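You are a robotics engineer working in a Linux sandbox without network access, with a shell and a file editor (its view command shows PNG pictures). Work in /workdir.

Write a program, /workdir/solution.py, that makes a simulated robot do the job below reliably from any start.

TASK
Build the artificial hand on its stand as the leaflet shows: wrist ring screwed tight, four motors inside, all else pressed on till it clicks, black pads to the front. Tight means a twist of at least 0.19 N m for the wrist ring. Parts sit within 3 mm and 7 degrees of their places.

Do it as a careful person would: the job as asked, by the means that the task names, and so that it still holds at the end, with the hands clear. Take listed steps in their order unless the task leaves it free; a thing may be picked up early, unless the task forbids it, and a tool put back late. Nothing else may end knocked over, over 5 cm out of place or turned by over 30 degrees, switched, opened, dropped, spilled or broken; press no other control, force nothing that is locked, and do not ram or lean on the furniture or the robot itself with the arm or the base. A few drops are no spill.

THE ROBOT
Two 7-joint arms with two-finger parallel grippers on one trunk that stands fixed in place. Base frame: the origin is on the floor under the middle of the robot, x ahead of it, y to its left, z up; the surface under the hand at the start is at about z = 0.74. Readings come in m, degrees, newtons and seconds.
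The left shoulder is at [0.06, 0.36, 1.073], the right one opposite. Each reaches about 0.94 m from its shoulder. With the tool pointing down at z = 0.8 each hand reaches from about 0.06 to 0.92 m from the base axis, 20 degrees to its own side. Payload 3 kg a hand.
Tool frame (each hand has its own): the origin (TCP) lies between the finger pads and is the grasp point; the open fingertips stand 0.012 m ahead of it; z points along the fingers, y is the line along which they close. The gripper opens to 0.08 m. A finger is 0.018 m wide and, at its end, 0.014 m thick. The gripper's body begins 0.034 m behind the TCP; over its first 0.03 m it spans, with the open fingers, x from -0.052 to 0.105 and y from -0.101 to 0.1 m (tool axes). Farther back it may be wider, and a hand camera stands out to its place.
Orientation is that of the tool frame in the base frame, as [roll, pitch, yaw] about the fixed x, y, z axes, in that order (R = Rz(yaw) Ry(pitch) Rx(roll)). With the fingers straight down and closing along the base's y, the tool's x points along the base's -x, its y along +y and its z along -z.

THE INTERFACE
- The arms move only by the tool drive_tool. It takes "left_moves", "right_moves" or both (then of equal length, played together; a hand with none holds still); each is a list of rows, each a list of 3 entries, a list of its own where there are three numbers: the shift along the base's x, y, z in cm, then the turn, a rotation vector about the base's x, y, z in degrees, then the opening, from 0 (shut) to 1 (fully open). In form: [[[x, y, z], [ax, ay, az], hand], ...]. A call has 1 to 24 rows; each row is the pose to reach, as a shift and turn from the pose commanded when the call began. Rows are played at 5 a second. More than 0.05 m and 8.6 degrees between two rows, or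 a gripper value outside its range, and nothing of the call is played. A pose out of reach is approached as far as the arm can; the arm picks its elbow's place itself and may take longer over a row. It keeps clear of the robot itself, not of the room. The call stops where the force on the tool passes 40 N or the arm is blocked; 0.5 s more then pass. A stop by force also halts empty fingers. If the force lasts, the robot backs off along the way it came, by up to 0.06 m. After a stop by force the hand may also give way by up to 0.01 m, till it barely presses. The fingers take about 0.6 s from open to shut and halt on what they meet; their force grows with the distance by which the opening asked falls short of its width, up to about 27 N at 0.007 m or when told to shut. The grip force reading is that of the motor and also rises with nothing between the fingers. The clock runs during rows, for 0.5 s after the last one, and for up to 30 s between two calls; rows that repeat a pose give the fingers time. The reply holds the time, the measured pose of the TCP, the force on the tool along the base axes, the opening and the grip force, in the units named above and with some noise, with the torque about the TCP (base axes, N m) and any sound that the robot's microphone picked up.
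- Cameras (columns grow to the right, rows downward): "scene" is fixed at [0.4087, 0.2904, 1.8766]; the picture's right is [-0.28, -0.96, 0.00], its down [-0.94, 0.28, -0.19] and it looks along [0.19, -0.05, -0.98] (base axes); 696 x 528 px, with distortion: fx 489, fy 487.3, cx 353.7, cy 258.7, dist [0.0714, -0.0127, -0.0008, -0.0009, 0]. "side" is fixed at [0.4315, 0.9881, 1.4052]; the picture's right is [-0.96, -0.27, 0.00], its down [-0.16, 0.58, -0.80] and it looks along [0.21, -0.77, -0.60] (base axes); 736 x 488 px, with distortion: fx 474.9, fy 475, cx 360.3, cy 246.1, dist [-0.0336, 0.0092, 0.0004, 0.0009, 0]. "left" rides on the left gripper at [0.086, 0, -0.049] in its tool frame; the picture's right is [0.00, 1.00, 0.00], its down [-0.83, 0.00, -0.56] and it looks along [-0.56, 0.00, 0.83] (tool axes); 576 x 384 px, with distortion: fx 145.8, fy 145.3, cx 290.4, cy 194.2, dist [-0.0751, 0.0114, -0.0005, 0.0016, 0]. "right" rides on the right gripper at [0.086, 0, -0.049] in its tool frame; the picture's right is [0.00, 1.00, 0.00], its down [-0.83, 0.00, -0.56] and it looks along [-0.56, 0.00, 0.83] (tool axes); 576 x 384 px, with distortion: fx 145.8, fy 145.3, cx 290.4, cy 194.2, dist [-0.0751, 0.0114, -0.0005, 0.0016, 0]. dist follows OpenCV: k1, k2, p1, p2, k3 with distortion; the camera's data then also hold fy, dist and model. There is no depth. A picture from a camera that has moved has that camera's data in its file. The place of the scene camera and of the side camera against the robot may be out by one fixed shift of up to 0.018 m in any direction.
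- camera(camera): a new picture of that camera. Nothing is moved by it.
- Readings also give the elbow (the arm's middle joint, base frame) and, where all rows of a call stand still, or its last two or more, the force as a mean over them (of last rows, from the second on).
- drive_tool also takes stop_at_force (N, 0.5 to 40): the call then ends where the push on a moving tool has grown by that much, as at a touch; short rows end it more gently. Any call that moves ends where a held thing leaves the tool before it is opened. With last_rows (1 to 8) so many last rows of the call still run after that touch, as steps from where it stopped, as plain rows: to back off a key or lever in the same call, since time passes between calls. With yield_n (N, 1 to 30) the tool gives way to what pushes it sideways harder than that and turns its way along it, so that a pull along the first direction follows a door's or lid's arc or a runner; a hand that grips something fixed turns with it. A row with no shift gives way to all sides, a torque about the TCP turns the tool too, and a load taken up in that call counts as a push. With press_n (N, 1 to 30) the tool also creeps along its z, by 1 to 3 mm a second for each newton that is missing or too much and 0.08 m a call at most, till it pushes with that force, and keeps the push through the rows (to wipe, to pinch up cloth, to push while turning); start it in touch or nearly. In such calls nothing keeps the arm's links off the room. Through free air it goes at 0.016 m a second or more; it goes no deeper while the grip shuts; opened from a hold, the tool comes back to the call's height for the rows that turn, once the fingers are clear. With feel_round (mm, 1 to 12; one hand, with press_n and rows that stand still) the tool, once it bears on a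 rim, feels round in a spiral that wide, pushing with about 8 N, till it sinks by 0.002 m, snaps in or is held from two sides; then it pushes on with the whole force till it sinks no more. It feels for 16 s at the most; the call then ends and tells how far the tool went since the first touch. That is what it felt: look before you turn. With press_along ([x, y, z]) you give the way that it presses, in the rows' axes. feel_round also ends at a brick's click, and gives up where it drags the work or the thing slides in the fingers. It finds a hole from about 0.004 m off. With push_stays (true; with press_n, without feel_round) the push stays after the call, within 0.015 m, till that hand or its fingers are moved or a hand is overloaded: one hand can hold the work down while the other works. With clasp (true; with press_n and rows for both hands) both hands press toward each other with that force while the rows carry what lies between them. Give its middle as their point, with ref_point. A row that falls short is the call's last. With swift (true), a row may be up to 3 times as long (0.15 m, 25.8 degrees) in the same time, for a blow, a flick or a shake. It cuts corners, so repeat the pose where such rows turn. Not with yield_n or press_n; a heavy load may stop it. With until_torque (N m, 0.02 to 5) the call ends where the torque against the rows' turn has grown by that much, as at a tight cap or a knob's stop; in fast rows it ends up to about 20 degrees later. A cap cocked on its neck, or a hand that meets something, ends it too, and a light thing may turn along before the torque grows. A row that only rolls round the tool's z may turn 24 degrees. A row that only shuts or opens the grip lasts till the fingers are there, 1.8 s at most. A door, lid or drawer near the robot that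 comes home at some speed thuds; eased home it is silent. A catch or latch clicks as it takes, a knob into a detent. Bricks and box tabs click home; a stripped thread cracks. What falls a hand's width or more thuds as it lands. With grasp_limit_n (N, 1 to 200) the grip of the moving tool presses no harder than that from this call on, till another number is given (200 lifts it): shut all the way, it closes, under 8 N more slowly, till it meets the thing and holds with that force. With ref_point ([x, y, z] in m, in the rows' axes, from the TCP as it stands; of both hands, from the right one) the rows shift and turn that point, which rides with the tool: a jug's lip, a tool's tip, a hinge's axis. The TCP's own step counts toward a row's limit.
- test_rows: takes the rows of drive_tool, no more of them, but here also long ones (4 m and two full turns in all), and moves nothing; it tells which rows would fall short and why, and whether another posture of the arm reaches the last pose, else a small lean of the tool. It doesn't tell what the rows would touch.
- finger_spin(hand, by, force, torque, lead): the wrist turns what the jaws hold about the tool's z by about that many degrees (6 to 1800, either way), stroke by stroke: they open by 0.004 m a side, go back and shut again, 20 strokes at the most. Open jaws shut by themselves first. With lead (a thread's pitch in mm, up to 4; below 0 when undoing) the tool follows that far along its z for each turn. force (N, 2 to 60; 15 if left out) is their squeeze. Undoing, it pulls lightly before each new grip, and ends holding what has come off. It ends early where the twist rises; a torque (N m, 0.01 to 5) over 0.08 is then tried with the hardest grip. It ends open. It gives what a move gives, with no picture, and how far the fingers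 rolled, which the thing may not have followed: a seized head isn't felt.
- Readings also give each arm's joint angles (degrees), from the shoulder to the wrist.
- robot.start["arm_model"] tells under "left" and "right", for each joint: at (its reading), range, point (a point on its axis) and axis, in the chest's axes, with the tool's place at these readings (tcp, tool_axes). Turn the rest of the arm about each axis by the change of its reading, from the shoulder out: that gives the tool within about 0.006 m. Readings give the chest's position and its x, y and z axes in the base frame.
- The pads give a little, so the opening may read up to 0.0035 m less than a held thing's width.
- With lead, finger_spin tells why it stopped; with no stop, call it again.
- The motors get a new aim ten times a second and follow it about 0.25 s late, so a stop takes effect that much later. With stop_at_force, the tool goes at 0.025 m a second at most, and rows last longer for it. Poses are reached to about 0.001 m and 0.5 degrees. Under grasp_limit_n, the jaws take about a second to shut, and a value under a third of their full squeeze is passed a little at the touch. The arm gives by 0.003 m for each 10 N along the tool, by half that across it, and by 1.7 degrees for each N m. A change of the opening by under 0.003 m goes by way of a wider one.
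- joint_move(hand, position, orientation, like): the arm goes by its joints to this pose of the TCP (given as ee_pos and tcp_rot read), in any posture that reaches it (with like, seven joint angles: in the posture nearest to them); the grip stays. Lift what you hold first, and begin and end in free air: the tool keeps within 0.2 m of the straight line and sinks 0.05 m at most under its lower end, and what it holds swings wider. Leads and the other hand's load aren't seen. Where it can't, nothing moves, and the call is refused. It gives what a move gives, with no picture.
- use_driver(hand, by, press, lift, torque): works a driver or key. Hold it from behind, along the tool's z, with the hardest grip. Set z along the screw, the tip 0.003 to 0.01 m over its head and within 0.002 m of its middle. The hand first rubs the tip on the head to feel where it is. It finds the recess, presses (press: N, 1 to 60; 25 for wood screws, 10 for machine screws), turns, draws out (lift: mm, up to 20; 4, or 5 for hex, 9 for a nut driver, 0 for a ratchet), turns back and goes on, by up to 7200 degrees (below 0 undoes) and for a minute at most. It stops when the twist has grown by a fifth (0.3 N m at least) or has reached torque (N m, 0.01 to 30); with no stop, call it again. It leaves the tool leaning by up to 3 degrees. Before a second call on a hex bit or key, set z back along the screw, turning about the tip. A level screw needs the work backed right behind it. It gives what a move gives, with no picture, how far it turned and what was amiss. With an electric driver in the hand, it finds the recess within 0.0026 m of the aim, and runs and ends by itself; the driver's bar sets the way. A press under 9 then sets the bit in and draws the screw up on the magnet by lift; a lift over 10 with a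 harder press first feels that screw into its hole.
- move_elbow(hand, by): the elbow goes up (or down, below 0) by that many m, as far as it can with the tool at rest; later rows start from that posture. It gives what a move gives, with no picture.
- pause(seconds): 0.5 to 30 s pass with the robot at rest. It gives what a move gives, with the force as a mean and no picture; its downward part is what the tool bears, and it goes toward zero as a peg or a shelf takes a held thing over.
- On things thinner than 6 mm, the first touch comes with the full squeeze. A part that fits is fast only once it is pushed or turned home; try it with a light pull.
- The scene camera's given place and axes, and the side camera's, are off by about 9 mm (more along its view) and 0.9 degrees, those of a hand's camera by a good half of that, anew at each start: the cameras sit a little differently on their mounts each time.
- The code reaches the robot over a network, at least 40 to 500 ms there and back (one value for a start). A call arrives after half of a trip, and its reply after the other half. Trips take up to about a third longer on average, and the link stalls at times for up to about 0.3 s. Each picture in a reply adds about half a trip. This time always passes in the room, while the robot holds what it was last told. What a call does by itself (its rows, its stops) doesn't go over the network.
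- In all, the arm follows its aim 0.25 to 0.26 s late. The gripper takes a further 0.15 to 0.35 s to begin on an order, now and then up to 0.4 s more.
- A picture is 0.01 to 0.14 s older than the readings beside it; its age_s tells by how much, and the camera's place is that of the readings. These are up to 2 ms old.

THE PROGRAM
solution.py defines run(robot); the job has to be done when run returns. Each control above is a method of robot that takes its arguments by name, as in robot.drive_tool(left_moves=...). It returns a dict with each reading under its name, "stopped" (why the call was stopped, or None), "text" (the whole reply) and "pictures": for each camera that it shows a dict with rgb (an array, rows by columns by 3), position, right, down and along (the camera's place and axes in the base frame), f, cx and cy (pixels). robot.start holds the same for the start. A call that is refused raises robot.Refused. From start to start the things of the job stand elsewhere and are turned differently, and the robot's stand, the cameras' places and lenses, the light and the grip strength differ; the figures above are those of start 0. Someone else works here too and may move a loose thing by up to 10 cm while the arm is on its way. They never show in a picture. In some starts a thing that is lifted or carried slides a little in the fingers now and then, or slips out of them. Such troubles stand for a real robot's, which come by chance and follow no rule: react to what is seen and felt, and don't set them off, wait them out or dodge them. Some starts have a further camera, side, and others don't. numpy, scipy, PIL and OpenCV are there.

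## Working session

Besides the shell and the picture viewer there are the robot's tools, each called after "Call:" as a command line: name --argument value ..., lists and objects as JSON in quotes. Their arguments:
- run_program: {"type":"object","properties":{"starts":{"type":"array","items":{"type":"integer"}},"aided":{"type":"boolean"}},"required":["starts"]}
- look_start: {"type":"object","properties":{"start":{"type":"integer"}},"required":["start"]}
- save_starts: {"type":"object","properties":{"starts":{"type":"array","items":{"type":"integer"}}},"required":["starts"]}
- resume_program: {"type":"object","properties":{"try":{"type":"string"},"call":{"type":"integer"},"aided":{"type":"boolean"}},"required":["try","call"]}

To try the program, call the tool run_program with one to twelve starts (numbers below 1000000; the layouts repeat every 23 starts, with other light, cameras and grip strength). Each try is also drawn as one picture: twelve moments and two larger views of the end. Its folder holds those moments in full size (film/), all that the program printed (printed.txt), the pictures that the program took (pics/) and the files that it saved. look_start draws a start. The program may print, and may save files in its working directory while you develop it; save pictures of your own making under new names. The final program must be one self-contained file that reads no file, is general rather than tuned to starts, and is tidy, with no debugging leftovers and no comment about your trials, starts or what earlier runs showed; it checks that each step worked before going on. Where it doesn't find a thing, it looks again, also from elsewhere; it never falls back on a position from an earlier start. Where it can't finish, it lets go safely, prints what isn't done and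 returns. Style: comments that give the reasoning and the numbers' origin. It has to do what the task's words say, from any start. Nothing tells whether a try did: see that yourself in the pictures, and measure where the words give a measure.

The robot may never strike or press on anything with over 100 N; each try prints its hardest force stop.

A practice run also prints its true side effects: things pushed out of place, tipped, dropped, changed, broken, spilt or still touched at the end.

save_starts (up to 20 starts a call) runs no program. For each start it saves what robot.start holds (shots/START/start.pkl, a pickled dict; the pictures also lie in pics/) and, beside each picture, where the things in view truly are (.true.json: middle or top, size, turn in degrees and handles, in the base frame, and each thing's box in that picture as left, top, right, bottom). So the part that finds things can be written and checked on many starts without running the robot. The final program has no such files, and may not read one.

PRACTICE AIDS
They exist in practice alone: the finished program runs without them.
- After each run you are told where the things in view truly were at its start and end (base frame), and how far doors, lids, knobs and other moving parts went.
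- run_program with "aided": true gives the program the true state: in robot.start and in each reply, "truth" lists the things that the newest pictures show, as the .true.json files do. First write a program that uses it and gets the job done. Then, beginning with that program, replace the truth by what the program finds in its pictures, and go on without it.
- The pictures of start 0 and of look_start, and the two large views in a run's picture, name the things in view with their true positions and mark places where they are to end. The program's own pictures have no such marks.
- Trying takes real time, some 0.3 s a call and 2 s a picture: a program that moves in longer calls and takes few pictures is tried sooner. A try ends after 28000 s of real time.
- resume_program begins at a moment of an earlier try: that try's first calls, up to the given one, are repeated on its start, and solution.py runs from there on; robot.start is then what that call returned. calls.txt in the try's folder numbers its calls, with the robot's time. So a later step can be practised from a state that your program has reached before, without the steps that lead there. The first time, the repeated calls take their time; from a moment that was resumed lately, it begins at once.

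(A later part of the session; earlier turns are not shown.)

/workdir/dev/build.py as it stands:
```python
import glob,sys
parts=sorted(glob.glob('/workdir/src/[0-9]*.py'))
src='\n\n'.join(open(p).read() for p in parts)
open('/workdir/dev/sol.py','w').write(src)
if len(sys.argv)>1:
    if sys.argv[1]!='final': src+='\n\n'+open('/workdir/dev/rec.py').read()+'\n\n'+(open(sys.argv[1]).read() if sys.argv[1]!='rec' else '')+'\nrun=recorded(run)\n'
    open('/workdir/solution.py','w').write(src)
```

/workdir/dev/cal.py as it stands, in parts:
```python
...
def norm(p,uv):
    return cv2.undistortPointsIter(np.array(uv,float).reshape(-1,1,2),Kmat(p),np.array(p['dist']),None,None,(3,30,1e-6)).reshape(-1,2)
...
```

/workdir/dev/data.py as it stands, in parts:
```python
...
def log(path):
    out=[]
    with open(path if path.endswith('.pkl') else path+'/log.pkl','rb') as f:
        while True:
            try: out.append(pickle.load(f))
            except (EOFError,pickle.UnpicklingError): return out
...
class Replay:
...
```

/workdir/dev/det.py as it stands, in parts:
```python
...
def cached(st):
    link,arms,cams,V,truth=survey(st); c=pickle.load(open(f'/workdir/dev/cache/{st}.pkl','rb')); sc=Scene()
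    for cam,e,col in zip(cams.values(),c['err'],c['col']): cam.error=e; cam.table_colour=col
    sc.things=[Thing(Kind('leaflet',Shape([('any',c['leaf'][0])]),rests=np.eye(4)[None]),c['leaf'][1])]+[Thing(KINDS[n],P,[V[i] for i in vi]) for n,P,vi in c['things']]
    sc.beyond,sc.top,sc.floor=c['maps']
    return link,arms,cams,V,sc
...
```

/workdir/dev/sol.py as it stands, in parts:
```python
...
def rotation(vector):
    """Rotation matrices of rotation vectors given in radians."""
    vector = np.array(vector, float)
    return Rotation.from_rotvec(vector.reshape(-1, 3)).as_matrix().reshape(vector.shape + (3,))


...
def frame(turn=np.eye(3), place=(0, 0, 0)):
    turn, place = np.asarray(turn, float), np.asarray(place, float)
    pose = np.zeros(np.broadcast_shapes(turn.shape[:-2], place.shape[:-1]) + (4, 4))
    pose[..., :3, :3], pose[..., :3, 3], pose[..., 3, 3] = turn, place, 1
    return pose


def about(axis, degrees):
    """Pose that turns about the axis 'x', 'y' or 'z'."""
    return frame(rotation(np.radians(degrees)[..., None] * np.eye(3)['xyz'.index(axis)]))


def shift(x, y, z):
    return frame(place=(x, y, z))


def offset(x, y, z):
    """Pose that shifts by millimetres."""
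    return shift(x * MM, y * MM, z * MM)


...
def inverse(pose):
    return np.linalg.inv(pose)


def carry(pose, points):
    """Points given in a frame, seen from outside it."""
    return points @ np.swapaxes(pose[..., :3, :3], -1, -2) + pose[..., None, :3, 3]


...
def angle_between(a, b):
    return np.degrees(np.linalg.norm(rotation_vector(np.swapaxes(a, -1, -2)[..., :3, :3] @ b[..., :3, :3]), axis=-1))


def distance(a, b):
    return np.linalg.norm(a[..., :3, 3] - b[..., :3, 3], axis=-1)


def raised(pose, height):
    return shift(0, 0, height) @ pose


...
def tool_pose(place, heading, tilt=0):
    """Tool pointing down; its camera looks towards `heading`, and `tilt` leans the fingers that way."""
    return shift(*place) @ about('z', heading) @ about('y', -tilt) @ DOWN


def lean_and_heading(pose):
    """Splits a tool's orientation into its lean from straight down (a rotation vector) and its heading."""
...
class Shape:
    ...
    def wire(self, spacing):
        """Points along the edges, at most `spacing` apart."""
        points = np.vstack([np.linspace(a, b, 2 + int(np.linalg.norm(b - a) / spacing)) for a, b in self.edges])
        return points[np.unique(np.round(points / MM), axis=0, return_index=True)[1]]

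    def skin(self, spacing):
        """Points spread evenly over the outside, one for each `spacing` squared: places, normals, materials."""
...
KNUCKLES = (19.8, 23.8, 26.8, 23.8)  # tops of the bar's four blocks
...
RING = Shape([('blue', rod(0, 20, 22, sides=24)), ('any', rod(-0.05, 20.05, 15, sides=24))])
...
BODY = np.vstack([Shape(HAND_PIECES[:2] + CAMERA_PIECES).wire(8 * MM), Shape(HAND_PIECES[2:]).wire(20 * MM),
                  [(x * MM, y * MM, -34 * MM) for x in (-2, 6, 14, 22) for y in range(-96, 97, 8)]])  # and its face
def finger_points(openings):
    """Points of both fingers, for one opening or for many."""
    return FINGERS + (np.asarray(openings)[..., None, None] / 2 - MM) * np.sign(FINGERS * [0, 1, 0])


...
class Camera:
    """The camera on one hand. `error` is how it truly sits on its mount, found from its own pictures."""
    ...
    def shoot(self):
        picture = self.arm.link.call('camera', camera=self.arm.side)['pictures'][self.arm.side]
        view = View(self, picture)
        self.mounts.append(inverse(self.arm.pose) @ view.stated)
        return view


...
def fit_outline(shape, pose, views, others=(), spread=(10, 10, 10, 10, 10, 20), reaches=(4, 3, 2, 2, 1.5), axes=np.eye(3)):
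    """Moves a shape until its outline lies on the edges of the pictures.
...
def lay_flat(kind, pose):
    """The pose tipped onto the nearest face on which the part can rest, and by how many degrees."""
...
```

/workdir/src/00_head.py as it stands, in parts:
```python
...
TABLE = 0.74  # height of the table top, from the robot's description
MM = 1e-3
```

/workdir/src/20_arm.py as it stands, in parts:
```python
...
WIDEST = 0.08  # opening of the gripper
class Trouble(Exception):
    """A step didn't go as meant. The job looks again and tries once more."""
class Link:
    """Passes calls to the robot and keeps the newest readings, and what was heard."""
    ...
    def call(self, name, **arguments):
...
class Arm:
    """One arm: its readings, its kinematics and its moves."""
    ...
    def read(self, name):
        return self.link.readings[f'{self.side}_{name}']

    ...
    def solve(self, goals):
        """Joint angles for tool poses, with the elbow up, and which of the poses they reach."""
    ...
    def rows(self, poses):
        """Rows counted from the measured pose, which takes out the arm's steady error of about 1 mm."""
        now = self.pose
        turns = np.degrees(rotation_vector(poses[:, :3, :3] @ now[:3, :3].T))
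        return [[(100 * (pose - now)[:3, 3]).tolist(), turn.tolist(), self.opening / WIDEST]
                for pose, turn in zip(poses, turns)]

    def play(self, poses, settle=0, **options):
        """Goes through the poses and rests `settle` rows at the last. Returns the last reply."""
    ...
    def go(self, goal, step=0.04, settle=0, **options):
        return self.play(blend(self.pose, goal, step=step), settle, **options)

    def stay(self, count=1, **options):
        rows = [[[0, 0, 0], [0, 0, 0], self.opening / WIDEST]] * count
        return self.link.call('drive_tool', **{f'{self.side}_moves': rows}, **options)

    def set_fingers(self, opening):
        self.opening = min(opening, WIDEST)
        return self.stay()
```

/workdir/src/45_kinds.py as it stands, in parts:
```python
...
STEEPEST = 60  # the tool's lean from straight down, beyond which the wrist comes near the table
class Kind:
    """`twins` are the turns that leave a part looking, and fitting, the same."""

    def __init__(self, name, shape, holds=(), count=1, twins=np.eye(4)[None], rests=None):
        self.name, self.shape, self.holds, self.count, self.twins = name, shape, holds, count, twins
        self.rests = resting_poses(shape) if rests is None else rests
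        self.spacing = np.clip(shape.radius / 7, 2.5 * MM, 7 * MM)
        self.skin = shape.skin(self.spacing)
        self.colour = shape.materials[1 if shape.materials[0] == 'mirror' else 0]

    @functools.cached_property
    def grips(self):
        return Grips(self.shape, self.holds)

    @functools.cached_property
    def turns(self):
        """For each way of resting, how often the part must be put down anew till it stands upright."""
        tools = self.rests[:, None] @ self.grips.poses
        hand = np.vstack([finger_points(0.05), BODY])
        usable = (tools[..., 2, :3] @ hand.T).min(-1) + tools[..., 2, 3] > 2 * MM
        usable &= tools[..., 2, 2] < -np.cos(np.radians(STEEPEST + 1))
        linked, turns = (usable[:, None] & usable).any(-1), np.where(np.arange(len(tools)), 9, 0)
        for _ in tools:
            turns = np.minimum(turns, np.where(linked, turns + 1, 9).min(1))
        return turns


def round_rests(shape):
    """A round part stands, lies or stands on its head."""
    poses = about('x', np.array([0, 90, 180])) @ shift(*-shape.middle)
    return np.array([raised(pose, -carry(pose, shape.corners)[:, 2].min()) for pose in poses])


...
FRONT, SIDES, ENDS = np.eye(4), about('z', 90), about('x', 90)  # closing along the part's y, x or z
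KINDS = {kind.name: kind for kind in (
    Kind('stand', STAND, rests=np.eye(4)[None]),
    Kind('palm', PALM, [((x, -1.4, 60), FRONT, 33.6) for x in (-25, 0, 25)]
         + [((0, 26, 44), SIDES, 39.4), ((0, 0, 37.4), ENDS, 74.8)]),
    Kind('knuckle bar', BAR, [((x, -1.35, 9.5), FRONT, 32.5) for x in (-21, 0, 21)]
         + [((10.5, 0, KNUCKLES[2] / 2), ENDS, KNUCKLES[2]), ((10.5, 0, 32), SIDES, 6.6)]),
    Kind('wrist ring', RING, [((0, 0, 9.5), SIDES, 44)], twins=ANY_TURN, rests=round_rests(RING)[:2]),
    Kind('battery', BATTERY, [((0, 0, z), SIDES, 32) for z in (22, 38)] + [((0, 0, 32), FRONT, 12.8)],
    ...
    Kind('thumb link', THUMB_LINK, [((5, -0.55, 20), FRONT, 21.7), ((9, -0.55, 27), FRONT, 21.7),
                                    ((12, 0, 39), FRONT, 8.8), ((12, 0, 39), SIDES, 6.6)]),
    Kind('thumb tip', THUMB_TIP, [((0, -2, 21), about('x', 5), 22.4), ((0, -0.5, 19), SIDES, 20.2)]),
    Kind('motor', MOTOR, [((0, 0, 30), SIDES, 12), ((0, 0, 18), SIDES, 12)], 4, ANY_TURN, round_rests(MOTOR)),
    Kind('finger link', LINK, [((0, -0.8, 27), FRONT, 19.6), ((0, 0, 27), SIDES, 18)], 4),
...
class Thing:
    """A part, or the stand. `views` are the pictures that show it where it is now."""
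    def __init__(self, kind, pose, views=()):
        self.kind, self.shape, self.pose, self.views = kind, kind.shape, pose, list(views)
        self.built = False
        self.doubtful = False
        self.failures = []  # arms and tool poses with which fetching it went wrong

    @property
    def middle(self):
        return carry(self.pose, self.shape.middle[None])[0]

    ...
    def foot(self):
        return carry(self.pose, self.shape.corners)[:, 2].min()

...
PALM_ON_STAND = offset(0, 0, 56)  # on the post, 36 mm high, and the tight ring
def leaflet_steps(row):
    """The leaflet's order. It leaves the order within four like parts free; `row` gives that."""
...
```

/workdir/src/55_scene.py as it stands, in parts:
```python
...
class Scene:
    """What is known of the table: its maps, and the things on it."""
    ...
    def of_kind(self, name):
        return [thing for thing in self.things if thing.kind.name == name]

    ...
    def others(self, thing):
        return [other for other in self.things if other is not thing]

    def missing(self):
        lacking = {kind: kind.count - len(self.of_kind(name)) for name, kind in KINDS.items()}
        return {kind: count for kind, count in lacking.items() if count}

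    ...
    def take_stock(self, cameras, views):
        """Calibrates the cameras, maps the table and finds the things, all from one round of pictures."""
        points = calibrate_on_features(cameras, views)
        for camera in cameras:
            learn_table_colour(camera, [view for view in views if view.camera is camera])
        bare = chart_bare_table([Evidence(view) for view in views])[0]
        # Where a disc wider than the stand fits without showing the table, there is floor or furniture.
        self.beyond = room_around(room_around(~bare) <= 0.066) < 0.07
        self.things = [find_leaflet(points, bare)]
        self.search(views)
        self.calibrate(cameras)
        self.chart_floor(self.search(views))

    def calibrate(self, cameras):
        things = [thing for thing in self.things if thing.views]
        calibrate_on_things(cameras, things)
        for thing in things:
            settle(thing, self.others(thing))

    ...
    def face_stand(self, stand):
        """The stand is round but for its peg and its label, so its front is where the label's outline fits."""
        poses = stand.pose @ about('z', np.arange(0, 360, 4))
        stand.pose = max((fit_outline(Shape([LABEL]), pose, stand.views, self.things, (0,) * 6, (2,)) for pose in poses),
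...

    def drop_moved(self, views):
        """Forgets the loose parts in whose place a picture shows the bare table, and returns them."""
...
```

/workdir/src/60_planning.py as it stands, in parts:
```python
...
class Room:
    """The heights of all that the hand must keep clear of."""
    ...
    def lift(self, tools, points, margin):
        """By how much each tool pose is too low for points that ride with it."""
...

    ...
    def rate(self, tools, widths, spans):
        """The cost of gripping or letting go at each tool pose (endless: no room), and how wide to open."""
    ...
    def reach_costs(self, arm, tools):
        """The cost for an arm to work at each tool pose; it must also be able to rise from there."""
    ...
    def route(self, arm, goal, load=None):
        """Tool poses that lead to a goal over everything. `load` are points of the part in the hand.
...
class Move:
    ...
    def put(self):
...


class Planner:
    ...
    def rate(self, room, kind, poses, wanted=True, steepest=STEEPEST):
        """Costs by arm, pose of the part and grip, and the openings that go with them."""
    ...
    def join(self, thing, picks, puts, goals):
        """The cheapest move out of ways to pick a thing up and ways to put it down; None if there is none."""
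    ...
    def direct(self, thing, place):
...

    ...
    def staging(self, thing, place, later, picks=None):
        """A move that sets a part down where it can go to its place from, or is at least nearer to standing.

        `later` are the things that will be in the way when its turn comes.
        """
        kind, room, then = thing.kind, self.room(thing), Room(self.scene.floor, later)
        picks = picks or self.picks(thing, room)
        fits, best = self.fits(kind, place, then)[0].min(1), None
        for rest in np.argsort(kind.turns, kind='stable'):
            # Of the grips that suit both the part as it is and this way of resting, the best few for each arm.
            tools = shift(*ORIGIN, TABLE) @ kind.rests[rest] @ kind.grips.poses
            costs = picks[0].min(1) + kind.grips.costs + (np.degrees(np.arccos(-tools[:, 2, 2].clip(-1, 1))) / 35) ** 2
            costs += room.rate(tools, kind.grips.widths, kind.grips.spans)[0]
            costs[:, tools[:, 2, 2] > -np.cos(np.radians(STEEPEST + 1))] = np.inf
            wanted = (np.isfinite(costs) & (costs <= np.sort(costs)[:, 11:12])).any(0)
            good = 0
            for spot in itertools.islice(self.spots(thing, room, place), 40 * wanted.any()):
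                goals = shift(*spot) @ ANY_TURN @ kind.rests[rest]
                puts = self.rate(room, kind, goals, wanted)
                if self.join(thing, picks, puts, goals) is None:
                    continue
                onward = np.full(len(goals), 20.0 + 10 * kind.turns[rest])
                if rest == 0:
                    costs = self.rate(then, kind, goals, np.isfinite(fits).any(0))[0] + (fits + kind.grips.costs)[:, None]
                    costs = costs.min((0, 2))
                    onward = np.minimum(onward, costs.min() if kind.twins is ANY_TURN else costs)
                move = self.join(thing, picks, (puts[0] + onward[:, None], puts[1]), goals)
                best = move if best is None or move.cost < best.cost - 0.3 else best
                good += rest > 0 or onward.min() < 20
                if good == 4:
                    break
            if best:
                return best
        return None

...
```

```bash
cd /workdir; python - <<'E'
p='src/45_kinds.py'; s=open(p).read()
a=s.index('    @functools.cached_property\n    def turns'); b=s.index('def round_rests')
s=s[:a]+'''    @functools.cached_property
    def landings(self):
        """The poses in which the part may be set down, the best first, and how many more turns each needs to stand.

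        Where the hand can't tip it all the way, it is let go leaning, and drops onto its foot.
        """
        leans = np.array([12, -12, 24, -24])
        poses = np.concatenate([self.rests, about('x', leans) @ self.rests[0], about('y', leans) @ self.rests[0]])
        poses[:, 2, 3] -= carry(poses, self.shape.corners)[..., 2].min(1)
        turns = np.r_[0, np.full(len(self.rests) - 1, 9), np.tile(np.abs(leans) / 30, 2)]
        tools = poses[:, None] @ self.grips.poses
        usable = (tools[..., 2, :3] @ np.vstack([finger_points(0.05), BODY]).T).min(-1) + tools[..., 2, 3] > 3 * MM
        usable &= tools[..., 2, 2] < -np.cos(np.radians(STEEPEST + 1))
        linked = (usable[:, None] & usable).any(-1)
        for _ in self.rests:
            turns = np.minimum(turns, np.where(linked, turns + 1, 9).min(1))
        return [(poses[k], turns[k]) for k in np.argsort(turns, kind='stable')]


'''+s[b:]
s=s.replace("""((12, 0, 39), FRONT, 8.8), ((12, 0, 39), SIDES, 6.6)]),""","""((12, 0, 39), FRONT, 8.8), ((5.5, 0, 21.5), about('y', 27.6) @ SIDES, 18.2)]),""")
s=s.replace("[((0, 0, 30), SIDES, 12), ((0, 0, 18), SIDES, 12)]","[((0, 0, z), SIDES, 12) for z in (10, 30)]")
s=s.replace("""
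         + [((10.5, 0, KNUCKLES[2] / 2), ENDS, KNUCKLES[2]), ((10.5, 0, 32), SIDES, 6.6)]),""","""),""")
open(p,'w').write(s)
p='src/60_planning.py'; s=open(p).read()
s=s.replace("for rest in np.argsort(kind.turns, kind='stable'):","for rest, turns in kind.landings:").replace("kind.rests[rest]","rest").replace("kind.turns[rest]","turns").replace("if rest == 0:","if turns == 0:").replace("good += rest > 0 or","good += turns > 0 or")
open(p,'w').write(s)
p='src/55_scene.py'; s=open(p).read()
s=s.replace("""        self.calibrate(cameras)
        self.chart_floor""","""        self.calibrate(cameras)
        self.things = [thing for thing in self.things if not (thing.doubtful and thing.kind.holds)]
        self.chart_floor""")
open(p,'w').write(s)
E
cat > src/70_job.py <<'E'
# ------------------------------------------------------------------------------------------
# Looking and moving
# ------------------------------------------------------------------------------------------

# Tool poses (x, y, heading, tilt) from which the hand cameras see every place within reach from
# several sides: a near row and a far row looking away from the robot, and a row looking back.
SURVEY = {
    'right': [(0.60, -0.31, -20, 0), (0.60, -0.13, 20, 0), (0.60, 0.05, -20, 0), (0.70, 0.02, -85, -10),
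              (0.74, -0.13, -25, 5), (0.74, -0.31, 25, 5),
              (0.76, -0.31, 100, -10), (0.79, -0.26, 160, -20), (0.79, -0.06, 190, -20)],
    'left': [(0.60, 0.62, 20, 0), (0.60, 0.44, -20, 0), (0.60, 0.26, 20, 0), (0.60, 0.10, -20, 0), (0.72, 0.03, 60, -5),
             (0.74, 0.13, 10, 5), (0.74, 0.28, -25, 5), (0.74, 0.44, 25, 5), (0.74, 0.62, -25, 5), (0.76, 0.62, -130, -15),
             (0.79, 0.44, -175, -20), (0.79, 0.26, -160, -20), (0.79, 0.08, -190, -20), (0.77, 0.22, -90, -5)]}
SURVEY_HEIGHT = TABLE + 0.135  # the fingertips pass 48 mm over the tallest part


class Worker:
    """Moves the arms about, one at a time, and keeps the scene up to date."""

    def __init__(self, robot):
        self.link = Link(robot)
        self.arms = [Arm(self.link, side) for side in ('left', 'right')]
        self.cameras = {arm: Camera(arm) for arm in self.arms}
        self.scene = Scene()
        self.planner = Planner(self.scene, self.arms)
        self.out = list(self.arms)  # the arms that aren't parked
        self.move = None  # the move whose part is in the hand
        self.lost = []  # where parts were last known to be before they went missing

    def check(self, reply):
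        """Raises Trouble if a call was cut short, or if the part is no longer in the hand."""
        move = self.move
        if move and move.arm.width < max(move.width - 6 * MM, move.width / 2):
            self.lost.append(np.r_[move.arm.pose[:2, 3], TABLE + 0.02])
            self.move = None
            raise Trouble(f'the {move.thing.kind.name} slipped out')
        if reply['stopped']:
            raise Trouble(reply['stopped'])

    def travel(self, arm, goal, settle=2):
        for other in [other for other in self.out if other is not arm]:
            self.park(other)
        self.out, self.planner.working = [arm], arm
        self.follow(arm, goal, settle)

    def follow(self, arm, goal, settle):
        load = self.move and carry(self.move.held, self.move.thing.shape.wire(5 * MM))
        self.check(arm.play(self.planner.room().route(arm, goal, load), settle))
        if distance(arm.pose, goal) > 10 * MM or angle_between(arm.pose, goal) > 4:
            raise Trouble(f'the {arm.side} arm fell short')

    def park(self, arm):
        """Beside the table, where the hand is out of the other arm's way."""
        self.follow(arm, tool_pose((0.38, np.sign(arm.shoulder[1]) * 0.48, 1.05), 0), 0)
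        self.out.remove(arm)

    def pictures(self, viewpoints):
        views = []
        for arm, tool in viewpoints:
            arm.opening = WIDEST
            try:
                self.travel(arm, tool)
                views.append(self.cameras[arm].shoot())
            except Trouble as trouble:
                print(f'A picture is left out: {trouble}')
        return views

    def survey(self, aside=0):
        room, viewpoints = self.planner.room(), []
        for arm in self.arms[::-1]:
            tools = np.array([tool_pose((x, y + aside, SURVEY_HEIGHT), *turn) for x, y, *turn in SURVEY[arm.side]])
            tools[:, 2, 3] += np.maximum(room.lift(tools, np.vstack([BODY, finger_points(WIDEST)]), 12) + 14 * MM, 0)
            viewpoints += [(arm, tool) for tool in tools]
        return self.pictures(viewpoints)

    def look_at(self, point, count, back=0.1, height=0.08):
        return self.pictures(self.planner.viewpoints(point, count, back, height))

    def notice(self, views):
        self.lost += [thing.middle for thing in self.scene.drop_moved(views)]

    def take_stock(self):
        """Finds the stand and all the parts, and takes a closer look at the stand."""
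        cameras = list(self.cameras.values())
        for aside in (0, 0.04, -0.04):
            try:
                views = self.survey(aside)
                self.scene.take_stock(cameras, views)
            except Trouble as trouble:
                print(f'Looking again: {trouble}')
            if self.scene.of_kind('stand'):
                break
        else:
            raise Trouble('the stand was not found')
        self.notice(views)
        stand, = self.scene.of_kind('stand')
        close = self.look_at(stand.middle, 4, 0.14, 0.07)
        stand.views += close
        self.scene.face_stand(stand)
        self.scene.calibrate(cameras)
        self.notice(close)
        self.scene.search(close)  # from low down, what stands on its plate shows against the table
        self.find_missing()
        return stand

    def find_missing(self):
        """Looks for missing parts near where they were lost, then everywhere."""
        while self.lost:
            spot = self.lost.pop()
            for back, height in ((0.1, 0.13), (0.2, 0.13)):
                if self.scene.missing():
                    self.search(self.look_at(spot, 4, back, height))
        for aside in (0.04, -0.04):
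            if self.scene.missing():
                self.search(self.survey(aside))
        self.lost.clear()
        self.inspect()

    def search(self, views):
        self.notice(views)
        self.scene.search(views)

    def inspect(self):
        """Whatever could be taken for something else, or be turned another way, is found anew from close by."""
        doubtful = sorted((thing for thing in self.scene.loose if thing.doubtful), key=lambda thing: thing.middle[1])
        if doubtful:
            views = [view for thing in doubtful for view in self.look_at(thing.middle, 3, 0.09, 0.06)]
            self.scene.things = [thing for thing in self.scene.things if thing not in doubtful]
            self.scene.search(views + list({id(view): view for thing in doubtful for view in thing.views}.values()))
            for thing in self.scene.things:
                thing.doubtful = False


# ------------------------------------------------------------------------------------------
# Handling the parts
# ------------------------------------------------------------------------------------------

TOUCH = 3  # N; the force reading is noisy by about half a newton
STRAIGHT_DOWN = [0, 0, -1]


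class Builder(Worker):
    def pick(self, move):
        arm, thing = move.arm, move.thing
        thing.failures.append((arm, move.pick))
        hover = max(thing.top + 0.024 - move.pick[2, 3], 0.025)  # the fingertips' corners reach 15 mm past the TCP
        arm.opening = move.pick_opening
        self.travel(arm, raised(move.pick, hover))
        view = self.cameras[arm].shoot()
        self.confirm(thing, view)
        arm.go(view.aim(raised(move.pick, hover - 0.008)))
        goal = view.aim(move.pick)
        arm.go(goal, 0.005, stop_at_force=TOUCH + 1)
        blocked = arm.pose[2, 3] > goal[2, 3] + 3 * MM
        if not blocked:
            arm.set_fingers(0)
        if blocked or abs(arm.width - move.width) > 4 * MM:
            arm.set_fingers(move.pick_opening)
            arm.go(raised(arm.pose, hover), 0.02)
            self.lose(thing)
            raise Trouble(f'the fingers did not close on the {thing.kind.name} as meant')
        self.scene.things.remove(thing)
        self.move = move
        self.check(arm.go(raised(arm.pose, 0.026), 0.013))  # clear of a rack's pegs

    def lose(self, thing):
        if thing in self.scene.things:
            self.scene.things.remove(thing)
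            self.lost.append(thing.middle)

    def confirm(self, thing, view):
        """Checks in a close picture that a part is still where it was, and corrects its pose."""
        self.notice([view])
        thing.pose, support = fit_outline(thing.shape, thing.pose, [view], self.scene.others(thing),
                                          spread=(3, 3, 0, 0, 0, 6), reaches=(6, 4, 3, 2, 2))
        if support < 0.25 or thing not in self.scene.things:
            self.lose(thing)
            raise Trouble(f'the {thing.kind.name} is not where it was')

    def regard_held(self):
        """Finds how the part sits in the fingers; it can slide and turn between the pads, but no more than that."""
        move = self.move
        view = self.cameras[move.arm].shoot()
        tool, results = view.tool, []
        for x, z, turn in itertools.product((0, -4, 4), (0, -4, 4, 8), (0, -10, 10)):
            guess = tool @ offset(x, 0, z) @ about('y', turn) @ move.held
            pose, support = fit_outline(move.thing.shape, guess, [view], axes=tool[:3, :3],
                                        spread=(1, 0.7, 1, 0.7, 2, 0.7), reaches=(4, 3, 2, 2))
            results.append((support * (1.15 if x == z == turn == 0 else 1), pose))
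        support, pose = max(results, key=lambda result: result[0])
        if support > 0.25:
            move.held = inverse(tool) @ pose
        return view

    def has_room(self, move):
        """Whether the hand can still bring the part to its goal as it holds it now."""
        room = self.planner.room()
        costs, openings = room.rate(move.put[None], np.array([move.width]), np.array([move.span]))
        return np.isfinite(costs + room.reach_costs(move.arm, move.put[None]))[0]

    def let_go(self, rise):
        """Opens, rises clear and enters the part in the scene at its goal."""
        move, self.move = self.move, None
        move.thing.pose, move.thing.failures, move.thing.views = move.goal, [], []
        self.scene.things.append(move.thing)
        move.arm.set_fingers(move.put_opening)
        move.arm.go(raised(move.arm.pose, rise), 0.015)

    def set_down(self):
        move = self.move
        arm, planned = move.arm, move.held
        self.travel(arm, raised(move.put, 0.025))
        view = self.regard_held()
        if not self.has_room(move):
            move.held = planned
        arm.go(view.aim(raised(move.put, 0.012)))
        reply = arm.go(view.aim(raised(move.put, -4 * MM)), 0.003, stop_at_force=TOUCH - 1)
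        self.check({**reply, 'stopped': None})
        arm.go(raised(arm.pose, max(arm.push - 1, 0) * 0.3 * MM))  # the arm gives 0.3 mm for each newton
        self.let_go(max(move.thing.shape.radius, 0.03))
        if lay_flat(move.thing.kind, move.goal)[1] > 1:  # it was let go leaning
            self.lose(move.thing)

    def lower_onto(self, step):
        """Brings the part over its place and down till it touches. Returns the tool's pose once it is home."""
        move = self.move
        arm, planned = move.arm, move.put
        self.travel(arm, raised(move.put, step.depth + 0.011))
        view = self.regard_held()
        if (distance(move.put, planned) > 3 * MM or angle_between(move.put, planned) > 4) and not self.has_room(move):
            raise Trouble(f'the {step.kind.name} has shifted too far in the fingers')
        home = view.aim(move.put)
        self.check(arm.go(raised(home, step.depth + 0.004)))
        self.check({**arm.go(raised(home, -1 * MM), 0.004, stop_at_force=TOUCH), 'stopped': None})
        return home

    def press(self, force, **options):
        self.check({**self.move.arm.stay(4, press_n=force, press_along=STRAIGHT_DOWN, **options), 'stopped': None})

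    def holds_fast(self):
        """A light pull: 2 mm of the arm's give are 6 N, half of what a latched part bears."""
        arm = self.move.arm
        before = arm.pose
        arm.go(raised(before, 2 * MM + max(arm.push, 0) * 0.3 * MM), settle=2)
        fast = arm.push < -2.5
        arm.go(raised(arm.pose, min(arm.push, 0) * 0.3 * MM))
        return fast

    def press_on(self, step):
        """Puts the part in the hand into its place; all but the motors latch there, at about 8 N."""
        arm = self.move.arm
        for _ in range(3):
            self.link.sounds = ''
            home = self.lower_onto(step)
            if arm.pose[2, 3] > home[2, 3] + 4 * MM:
                self.press(5, feel_round=4)
            if arm.pose[2, 3] < home[2, 3] + 5 * MM and np.linalg.norm((arm.pose - home)[:2, 3]) < 6 * MM:
                for force in (4,) if step.kind.name == 'motor' else (10, 16, 22):
                    self.press(force)
                    if self.link.sounds:
                        break
                if abs(arm.pose[2, 3] - home[2, 3]) < 2.5 * MM if step.kind.name == 'motor' else self.holds_fast():
                    return self.let_go(0.03)
            self.check(arm.go(raised(arm.pose, home[2, 3] + step.depth + 0.008 - arm.pose[2, 3]), 0.008))
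        raise Trouble(f'the {step.kind.name} did not go home')

    def screw_on(self, step):
        """Sets the ring on the thread, which begins 15 mm above its place, and spins it tight."""
        move = self.move
        arm = move.arm
        home = self.lower_onto(step)
        self.press(4, feel_round=3)
        if arm.pose[2, 3] > home[2, 3] + 17 * MM:
            self.check(arm.go(raised(arm.pose, home[2, 3] + step.depth + 0.008 - arm.pose[2, 3]), 0.008))
            raise Trouble('the wrist ring did not find the thread')
        for _ in range(4):  # 0.3 N m leaves a good margin over the 0.19 that is asked for
            reply = self.link.call('finger_spin', hand=arm.side, by=1500, lead=2, torque=0.3, force=15)
            if reply['stopped']:
                break
        move.put_opening = 0.07
        self.let_go(0.05)
        views = self.look_at(move.thing.middle, 2, 0.11, 0.06)
        pose = max((fit_outline(RING, raised(move.goal, height * MM), views, self.scene.others(move.thing), (1, 1, 3, 1, 1, 0))
                    for height in range(0, 16, 3)), key=lambda result: result[1])[0]
        if 'twist' not in str(reply['stopped']) or distance(pose, move.goal) > 2 * MM:
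            move.thing.pose = pose
            raise Trouble('the wrist ring is not tight')

    def put_aside(self, place):
        """After trouble: sets the part in the hand down on a free spot."""
        move = self.move
        picks = np.full((len(self.arms), 1, len(move.thing.kind.grips.costs)), np.inf)
        picks[self.arms.index(move.arm), 0, move.grip] = 0
        move.thing.pose = move.arm.pose @ move.held
        other = self.planner.staging(move.thing, place, self.scene.things, (picks, np.zeros(picks.shape[1:])))
        if other is None:
            raise Trouble(f'there is no place to set the {move.thing.kind.name} down')
        move.goal, move.put_opening, failures = other.goal, other.put_opening, move.thing.failures
        self.set_down()
        move.thing.failures = failures


class Job(Builder):
    def __init__(self, robot):
        super().__init__(robot)
        self.steps, self.done = leaflet_steps(range(4)), 0
        self.origin = None  # the palm's frame on the stand

    def run(self):
        stand = self.take_stock()
        self.origin = stand.pose @ PALM_ON_STAND
        # Far fingers first: the hand leans towards its shoulder, over the places that are still free.
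        shoulder = min((arm.shoulder for arm in self.arms), key=lambda point: np.linalg.norm(point - stand.middle))
        self.steps = leaflet_steps(range(4)[::-1 if (stand.middle - shoulder) @ stand.pose[:3, 0] > 0 else 1])
        for step in self.steps:
            self.carry_out(step)
            self.done += 1

    def carry_out(self, step):
        """Works at a step till it is done. After trouble it clears the hand, looks again and plans anew."""
        place, troubles = self.origin @ step.place, 0
        for _ in range(40):
            try:
                if self.move:
                    self.put_aside(place)
                if self.lost or not self.candidates(step):
                    self.find_missing()
                move, final = self.next_move(step, place)
                self.pick(move)
                if not final:
                    self.set_down()
                    continue
                (self.screw_on if step.kind.name == 'wrist ring' else self.press_on)(step)
                move.thing.built = True
                return
            except Trouble as trouble:
                print(f'{step.kind.name}: {trouble}')
                troubles += 1
                if troubles == 7:
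                    break
        raise Trouble(f'the {step.kind.name} could not be fitted')

    def candidates(self, step):
        return [thing for thing in self.scene.loose if thing.kind is step.kind]

    def outlook(self, kind):
        """The place of a kind's last part, and the fixed and built things that will stand about by then."""
        last = max(k for k, step in enumerate(self.steps) if step.kind is kind)
        coming = [Thing(step.kind, self.origin @ step.place) for step in self.steps[self.done:last]]
        return self.origin @ self.steps[last].place, coming + [thing for thing in self.scene.things if thing not in self.scene.loose]

    def in_the_way(self, thing):
        """Whether a part must be moved now: the spinning fingers would hit it, or the built hand will shut it in."""
        if self.done == 0 and thing.kind.name != 'wrist ring':
            points = carry(inverse(self.origin) @ thing.pose, thing.kind.skin[0])
            if ((np.linalg.norm(points[:, :2], axis=1) < 0.062) & (points[:, 2] > -0.03)).any():
                return True
        if thing.cleared is not thing.pose:
            picks = self.planner.picks(thing, Room(self.scene.floor, self.outlook(thing.kind)[1]))[0]
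            if (picks.min(1) + thing.kind.grips.costs).min() > 5:
                return True
            thing.cleared = thing.pose
        return False

    def next_move(self, step, place):
        """The move to make next, and whether it ends in the step's place."""
        for thing in sorted(self.scene.loose, key=lambda thing: -thing.top):
            if thing.kind is not step.kind and self.in_the_way(thing):
                move = self.staging(thing)
                if move:
                    return move, False
                thing.cleared = thing.pose
        things = self.candidates(step)
        if not things:
            raise Trouble('none is to be found')
        moves = list(filter(None, (self.planner.direct(thing, place) for thing in things)))
        if moves:
            return min(moves, key=lambda move: move.cost), True
        moves = list(filter(None, (self.planner.staging(thing, place, self.scene.others(thing)) for thing in things)))
        move = min(moves, key=lambda move: move.cost) if moves else next(filter(None, map(self.unblocking, things)), None)
        if move is None:
            raise Trouble('no way to grip it was found')
        return move, False

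    def staging(self, thing):
        return self.planner.staging(thing, *self.outlook(thing.kind)) or self.unblocking(thing)

    def unblocking(self, thing):
        """A move of a neighbour that keeps the fingers from a part."""
        near = [other for other in self.scene.loose if other is not thing and np.linalg.norm(other.middle - thing.middle) < 0.16]
        near.sort(key=lambda other: (np.isinf(self.planner.picks(thing, self.planner.room(thing, other))[0].min()),
                                     np.linalg.norm(other.middle - thing.middle)))
        return next(filter(None, (self.planner.staging(other, *self.outlook(other.kind)) for other in near)), None)

    def finish(self):
        """Puts down whatever is still in the hand, and takes both hands away."""
        try:
            if self.move:
                self.put_aside(self.origin)
        except Trouble as trouble:
            print(f'Letting go where the part is: {trouble}')
        try:
            if self.move:
                arm = self.move.arm
                arm.go(raised(arm.pose, TABLE + 0.015 - arm.pose[2, 3]), 0.005, stop_at_force=TOUCH)
                self.let_go(0.05)
            for arm in list(self.out):
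                self.park(arm)
        except Trouble as trouble:
            print(f'The hands could not be taken away: {trouble}')


def run(robot):
    job = Job(robot)
    try:
        job.run()
    except Trouble as trouble:
        print(f'Giving up: {trouble}')
    job.finish()
    left = [step.kind.name for step in job.steps[job.done:]]
    print('Not done: ' + ', '.join(left) if left else 'The hand is built.')
E
sed -i 's/^        self.doubtful = False\n        self.fail/XX/' src/45_kinds.py; python - <<'E'
p='/workdir/src/45_kinds.py'; s=open(p).read()
s=s.replace("        self.doubtful = False\n","        self.doubtful = False\n        self.cleared = None  # the pose in which it was found to be out of the building's way\n")
open(p,'w').write(s)
E
python dev/build.py; cd dev; cat > kin.py <<'E'
"planner test with a robot that only has kinematics"
from det import *
import traceback
class Fake:
    Refused=Replay.Refused
    def __init__(s,start): s.start=start; s.r=dict(start); s.t=0; s.calls=0
    def drive_tool(s,**k):
        side='left' if 'left_moves' in k else 'right'; a=s.job.arms[side=='right']; rows=k[side+'_moves']; P=a.pose
        Q=np.array([frame(rotation(np.radians(r[1]))@P[:3,:3],P[:3,3]+np.array(r[0])/100) for r in rows]); A=np.concatenate([P[None],Q])
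        assert distance(A[1:],A[:-1]).max()<0.0501 and angle_between(A[1:],A[:-1]).max()<8.6 and len(rows)<=24,(distance(A[1:],A[:-1]).max(),angle_between(A[1:],A[:-1]).max())
        s.t+=0.2*len(rows)+0.9; s.calls+=1; s.top=max(getattr(s,'top',0),Q[:,2,3].max()*(s.job.move is not None))
        s.r=dict(s.r); s.r.update({side+'_ee_pos':Q[-1,:3,3].tolist(),side+'_tcp_rot':Rotation.from_matrix(Q[-1,:3,:3]).as_euler('xyz',degrees=True).tolist(),side+'_joint angles':np.degrees(a.solve(Q[-1:])[0][0]).tolist(),'stopped':None,side+'_width':max(rows[-1][2]*0.08,s.job.width)})
        return s.r
class NoView:
    def aim(s,t): return t
def desc(m):
    f=lambda T:'%.0f/%.0f'%(lean_and_heading(T)[1],np.degrees(np.linalg.norm(lean_and_heading(T)[0])))
    return f"{m.arm.side[0]} {m.thing.kind.name} {m.thing.middle[:2].round(2)} z{np.degrees(np.arccos(m.thing.pose[2,2].clip(-1,1))):.0f} pick {f(m.pick)} o{(m.pick_opening-m.width)*1e3:.0f} put {f(m.put)} o{(m.put_opening-m.width)*1e3:.0f} tcp{(inverse(m.held)[:3,3]*1e3).round()} w{m.width*1e3:.0f} c{m.cost:.1f}"
class KJob(Job):
    width=0
    def take_stock(s):
        for a in s.arms: s.park(a)
        return s.scene.of_kind('stand')[0]
    def confirm(s,t,v): s.width=s.cur.width
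    def regard_held(s): return NoView()
    def find_missing(s):
        s.lost.clear()
        if s.scene.missing() and s.cur and s.cur.thing not in s.scene.things: t=s.cur.thing; t.pose=lay_flat(t.kind,t.pose)[0]; t.pose=raised(t.pose,TABLE-t.foot); s.scene.things.append(t)
    def press_on(s,step): s.lower_onto(step); s.let_go(0.03)
    screw_on=press_on
    def let_go(s,r): s.width=0; super().let_go(r)
    def next_move(s,step,place):
        m,f=super().next_move(step,place); s.cur=m; s.log.append((f,m.cost,desc(m)+('' if f else f' -> {m.goal[:2,3].round(2)} z{np.degrees(np.arccos(m.goal[2,2].clip(-1,1))):.0f}'))); return m,f
def sim(st,verbose,tweak=None):
    link,arms,cams,V,sc=cached(st); R=Fake(link.robot.start); j=KJob(R); R.job=j; j.scene=j.planner.scene=sc; j.log=[]; j.cur=None; t0=time.time()
    for c in j.cameras.values(): c.shoot=NoView
    for k,n in sc.missing().items():
        P={1:shift(0.58,0.6,TABLE),16:shift(0.752,0.112,0.752)@about('z',177),20:shift(0.771,0.13,0.752)@about('z',115)}[st]; sc.things.append(Thing(k,P@k.rests[0]))
    if tweak: tweak(sc)
    try: j.run(); j.finish()
    except Exception: print(traceback.format_exc()[-300:])
    print(st,'done',j.done,'stagings',sum(not f for f,_,_ in j.log),'worst %.1f'%max([c for f,c,_ in j.log if f]+[0]),'robot s %.0f'%R.t,'calls',R.calls,'cpu %.0f'%(time.time()-t0),'top %.2f'%R.top,flush=True)
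    for f,c,d in j.log:
        if verbose>1 or (verbose and not f): print('   ',d)
    return j
if __name__=='__main__':
    for st in map(int,sys.argv[2:]): sim(st,int(sys.argv[1]))
E
export OMP_NUM_THREADS=1; python - <<'E'
from data import *
for k in list(KINDS.values())[1:]: print(k.name,len(k.grips.costs),[round(float(t),1) for p,t in k.landings if t>=1])
E
python kin.py 2 0
```

```text
palm 584 [1.0, 1.0, 1.4, 2.0, 2.0, 3.0, 3.0]
knuckle bar 885 [9.0, 9.0, 9.0]
wrist ring 432 [1.0]
battery 1222 [1.0, 1.0, 1.0, 1.0, 2.0]
thumb link 1042 [1.0, 1.4, 1.4, 1.8]
thumb tip 864 [1.0, 1.0, 1.0, 1.0]
motor 812 [1.4, 2.4]
finger link 864 [1.0, 1.0, 1.0, 1.0]
fingertip 864 [1.0, 1.0, 1.0, 1.4]
0 done 18 stagings 3 worst 7.3 robot s 490 calls 234 cpu 22 top 1.02
    r fingertip [0.79 0.02] z0 pick -169/50 o12 put -75/50 o12 tcp[ 0. 10. 34.] w18 c9.3 -> [ 0.73 -0.05] z0
    l knuckle bar [0.88 0.09] z0 pick -54/20 o12 put -150/20 o12 tcp[25. -1. 21.] w32 c5.0 -> [ 0.57 -0.01] z0
    l wrist ring [0.59 0.13] z0 pick -87/0 o12 put -60/0 o12 tcp[-0. -0. 16.] w44 c0.5
    l palm [0.73 0.21] z0 pick -97/0 o41 put -180/0 o41 tcp[ 0. 26. 47.] w39 c0.5
    l motor [0.74 0.33] z0 pick -43/0 o12 put -60/0 o12 tcp[-0. -0. 36.] w12 c2.0
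    l motor [0.75 0.42] z0 pick -34/0 o12 put -75/0 o12 tcp[-0. -0. 36.] w12 c2.0
    l motor [0.67 0.65] z0 pick -13/0 o12 put -75/0 o12 tcp[-0. -0. 36.] w12 c2.0
    l motor [0.74 0.38] z0 pick -51/0 o12 put -75/0 o12 tcp[-0. -0. 36.] w12 c2.0
    l knuckle bar [ 0.57 -0.01] z0 pick 30/0 o12 put -90/0 o12 tcp[21. -1. 16.] w32 c0.7
    l battery [0.65 0.04] z0 pick -39/0 o12 put 0/0 o8 tcp[-0. -0. 50.] w32 c3.1
    l thumb link [0.84 0.35] z0 pick -147/10 o12 put -90/10 o12 tcp[11. -1. 39.] w22 c1.5
    l thumb tip [ 0.55 -0.16] z0 pick 14/5 o17 put -90/5 o17 tcp[-0. -3. 27.] w22 c0.8
    l finger link [0.6  0.53] z0 pick -94/0 o12 put 0/0 o12 tcp[ 0.  0. 27.] w18 c0.4
    l finger link [0.56 0.59] z0 pick -43/0 o12 put -90/0 o8 tcp[ 0. -1. 27.] w20 c2.5
    l finger link [0.55 0.42] z0 pick -107/20 o12 put 90/20 o12 tcp[-4. -1. 38.] w20 c2.3
    l finger link [0.68 0.33] z0 pick -36/20 o12 put 90/20 o12 tcp[-4. -1. 38.] w20 c2.3
    l fingertip [ 0.73 -0.05] z0 pick -75/10 o12 put 0/10 o12 tcp[-0. -3. 30.] w18 c0.5
    r fingertip [ 0.69 -0.33] z0 pick -39/22 o20 put 92/22 o16 tcp[-0. -2. 25.] w19 c4.0
    r fingertip [ 0.82 -0.13] z0 pick -35/22 o20 put 92/22 o14 tcp[-0. -2. 25.] w19 c7.3
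    r fingertip [ 0.92 -0.21] z0 pick 20/30 o12 put 75/30 o12 tcp[-0. -9. 37.] w18 c5.8 -> [0.67 0.01] z0
    l fingertip [0.67 0.01] z0 pick -15/9 o20 put -90/9 o16 tcp[ 0. -2. 25.] w19 c3.1
```

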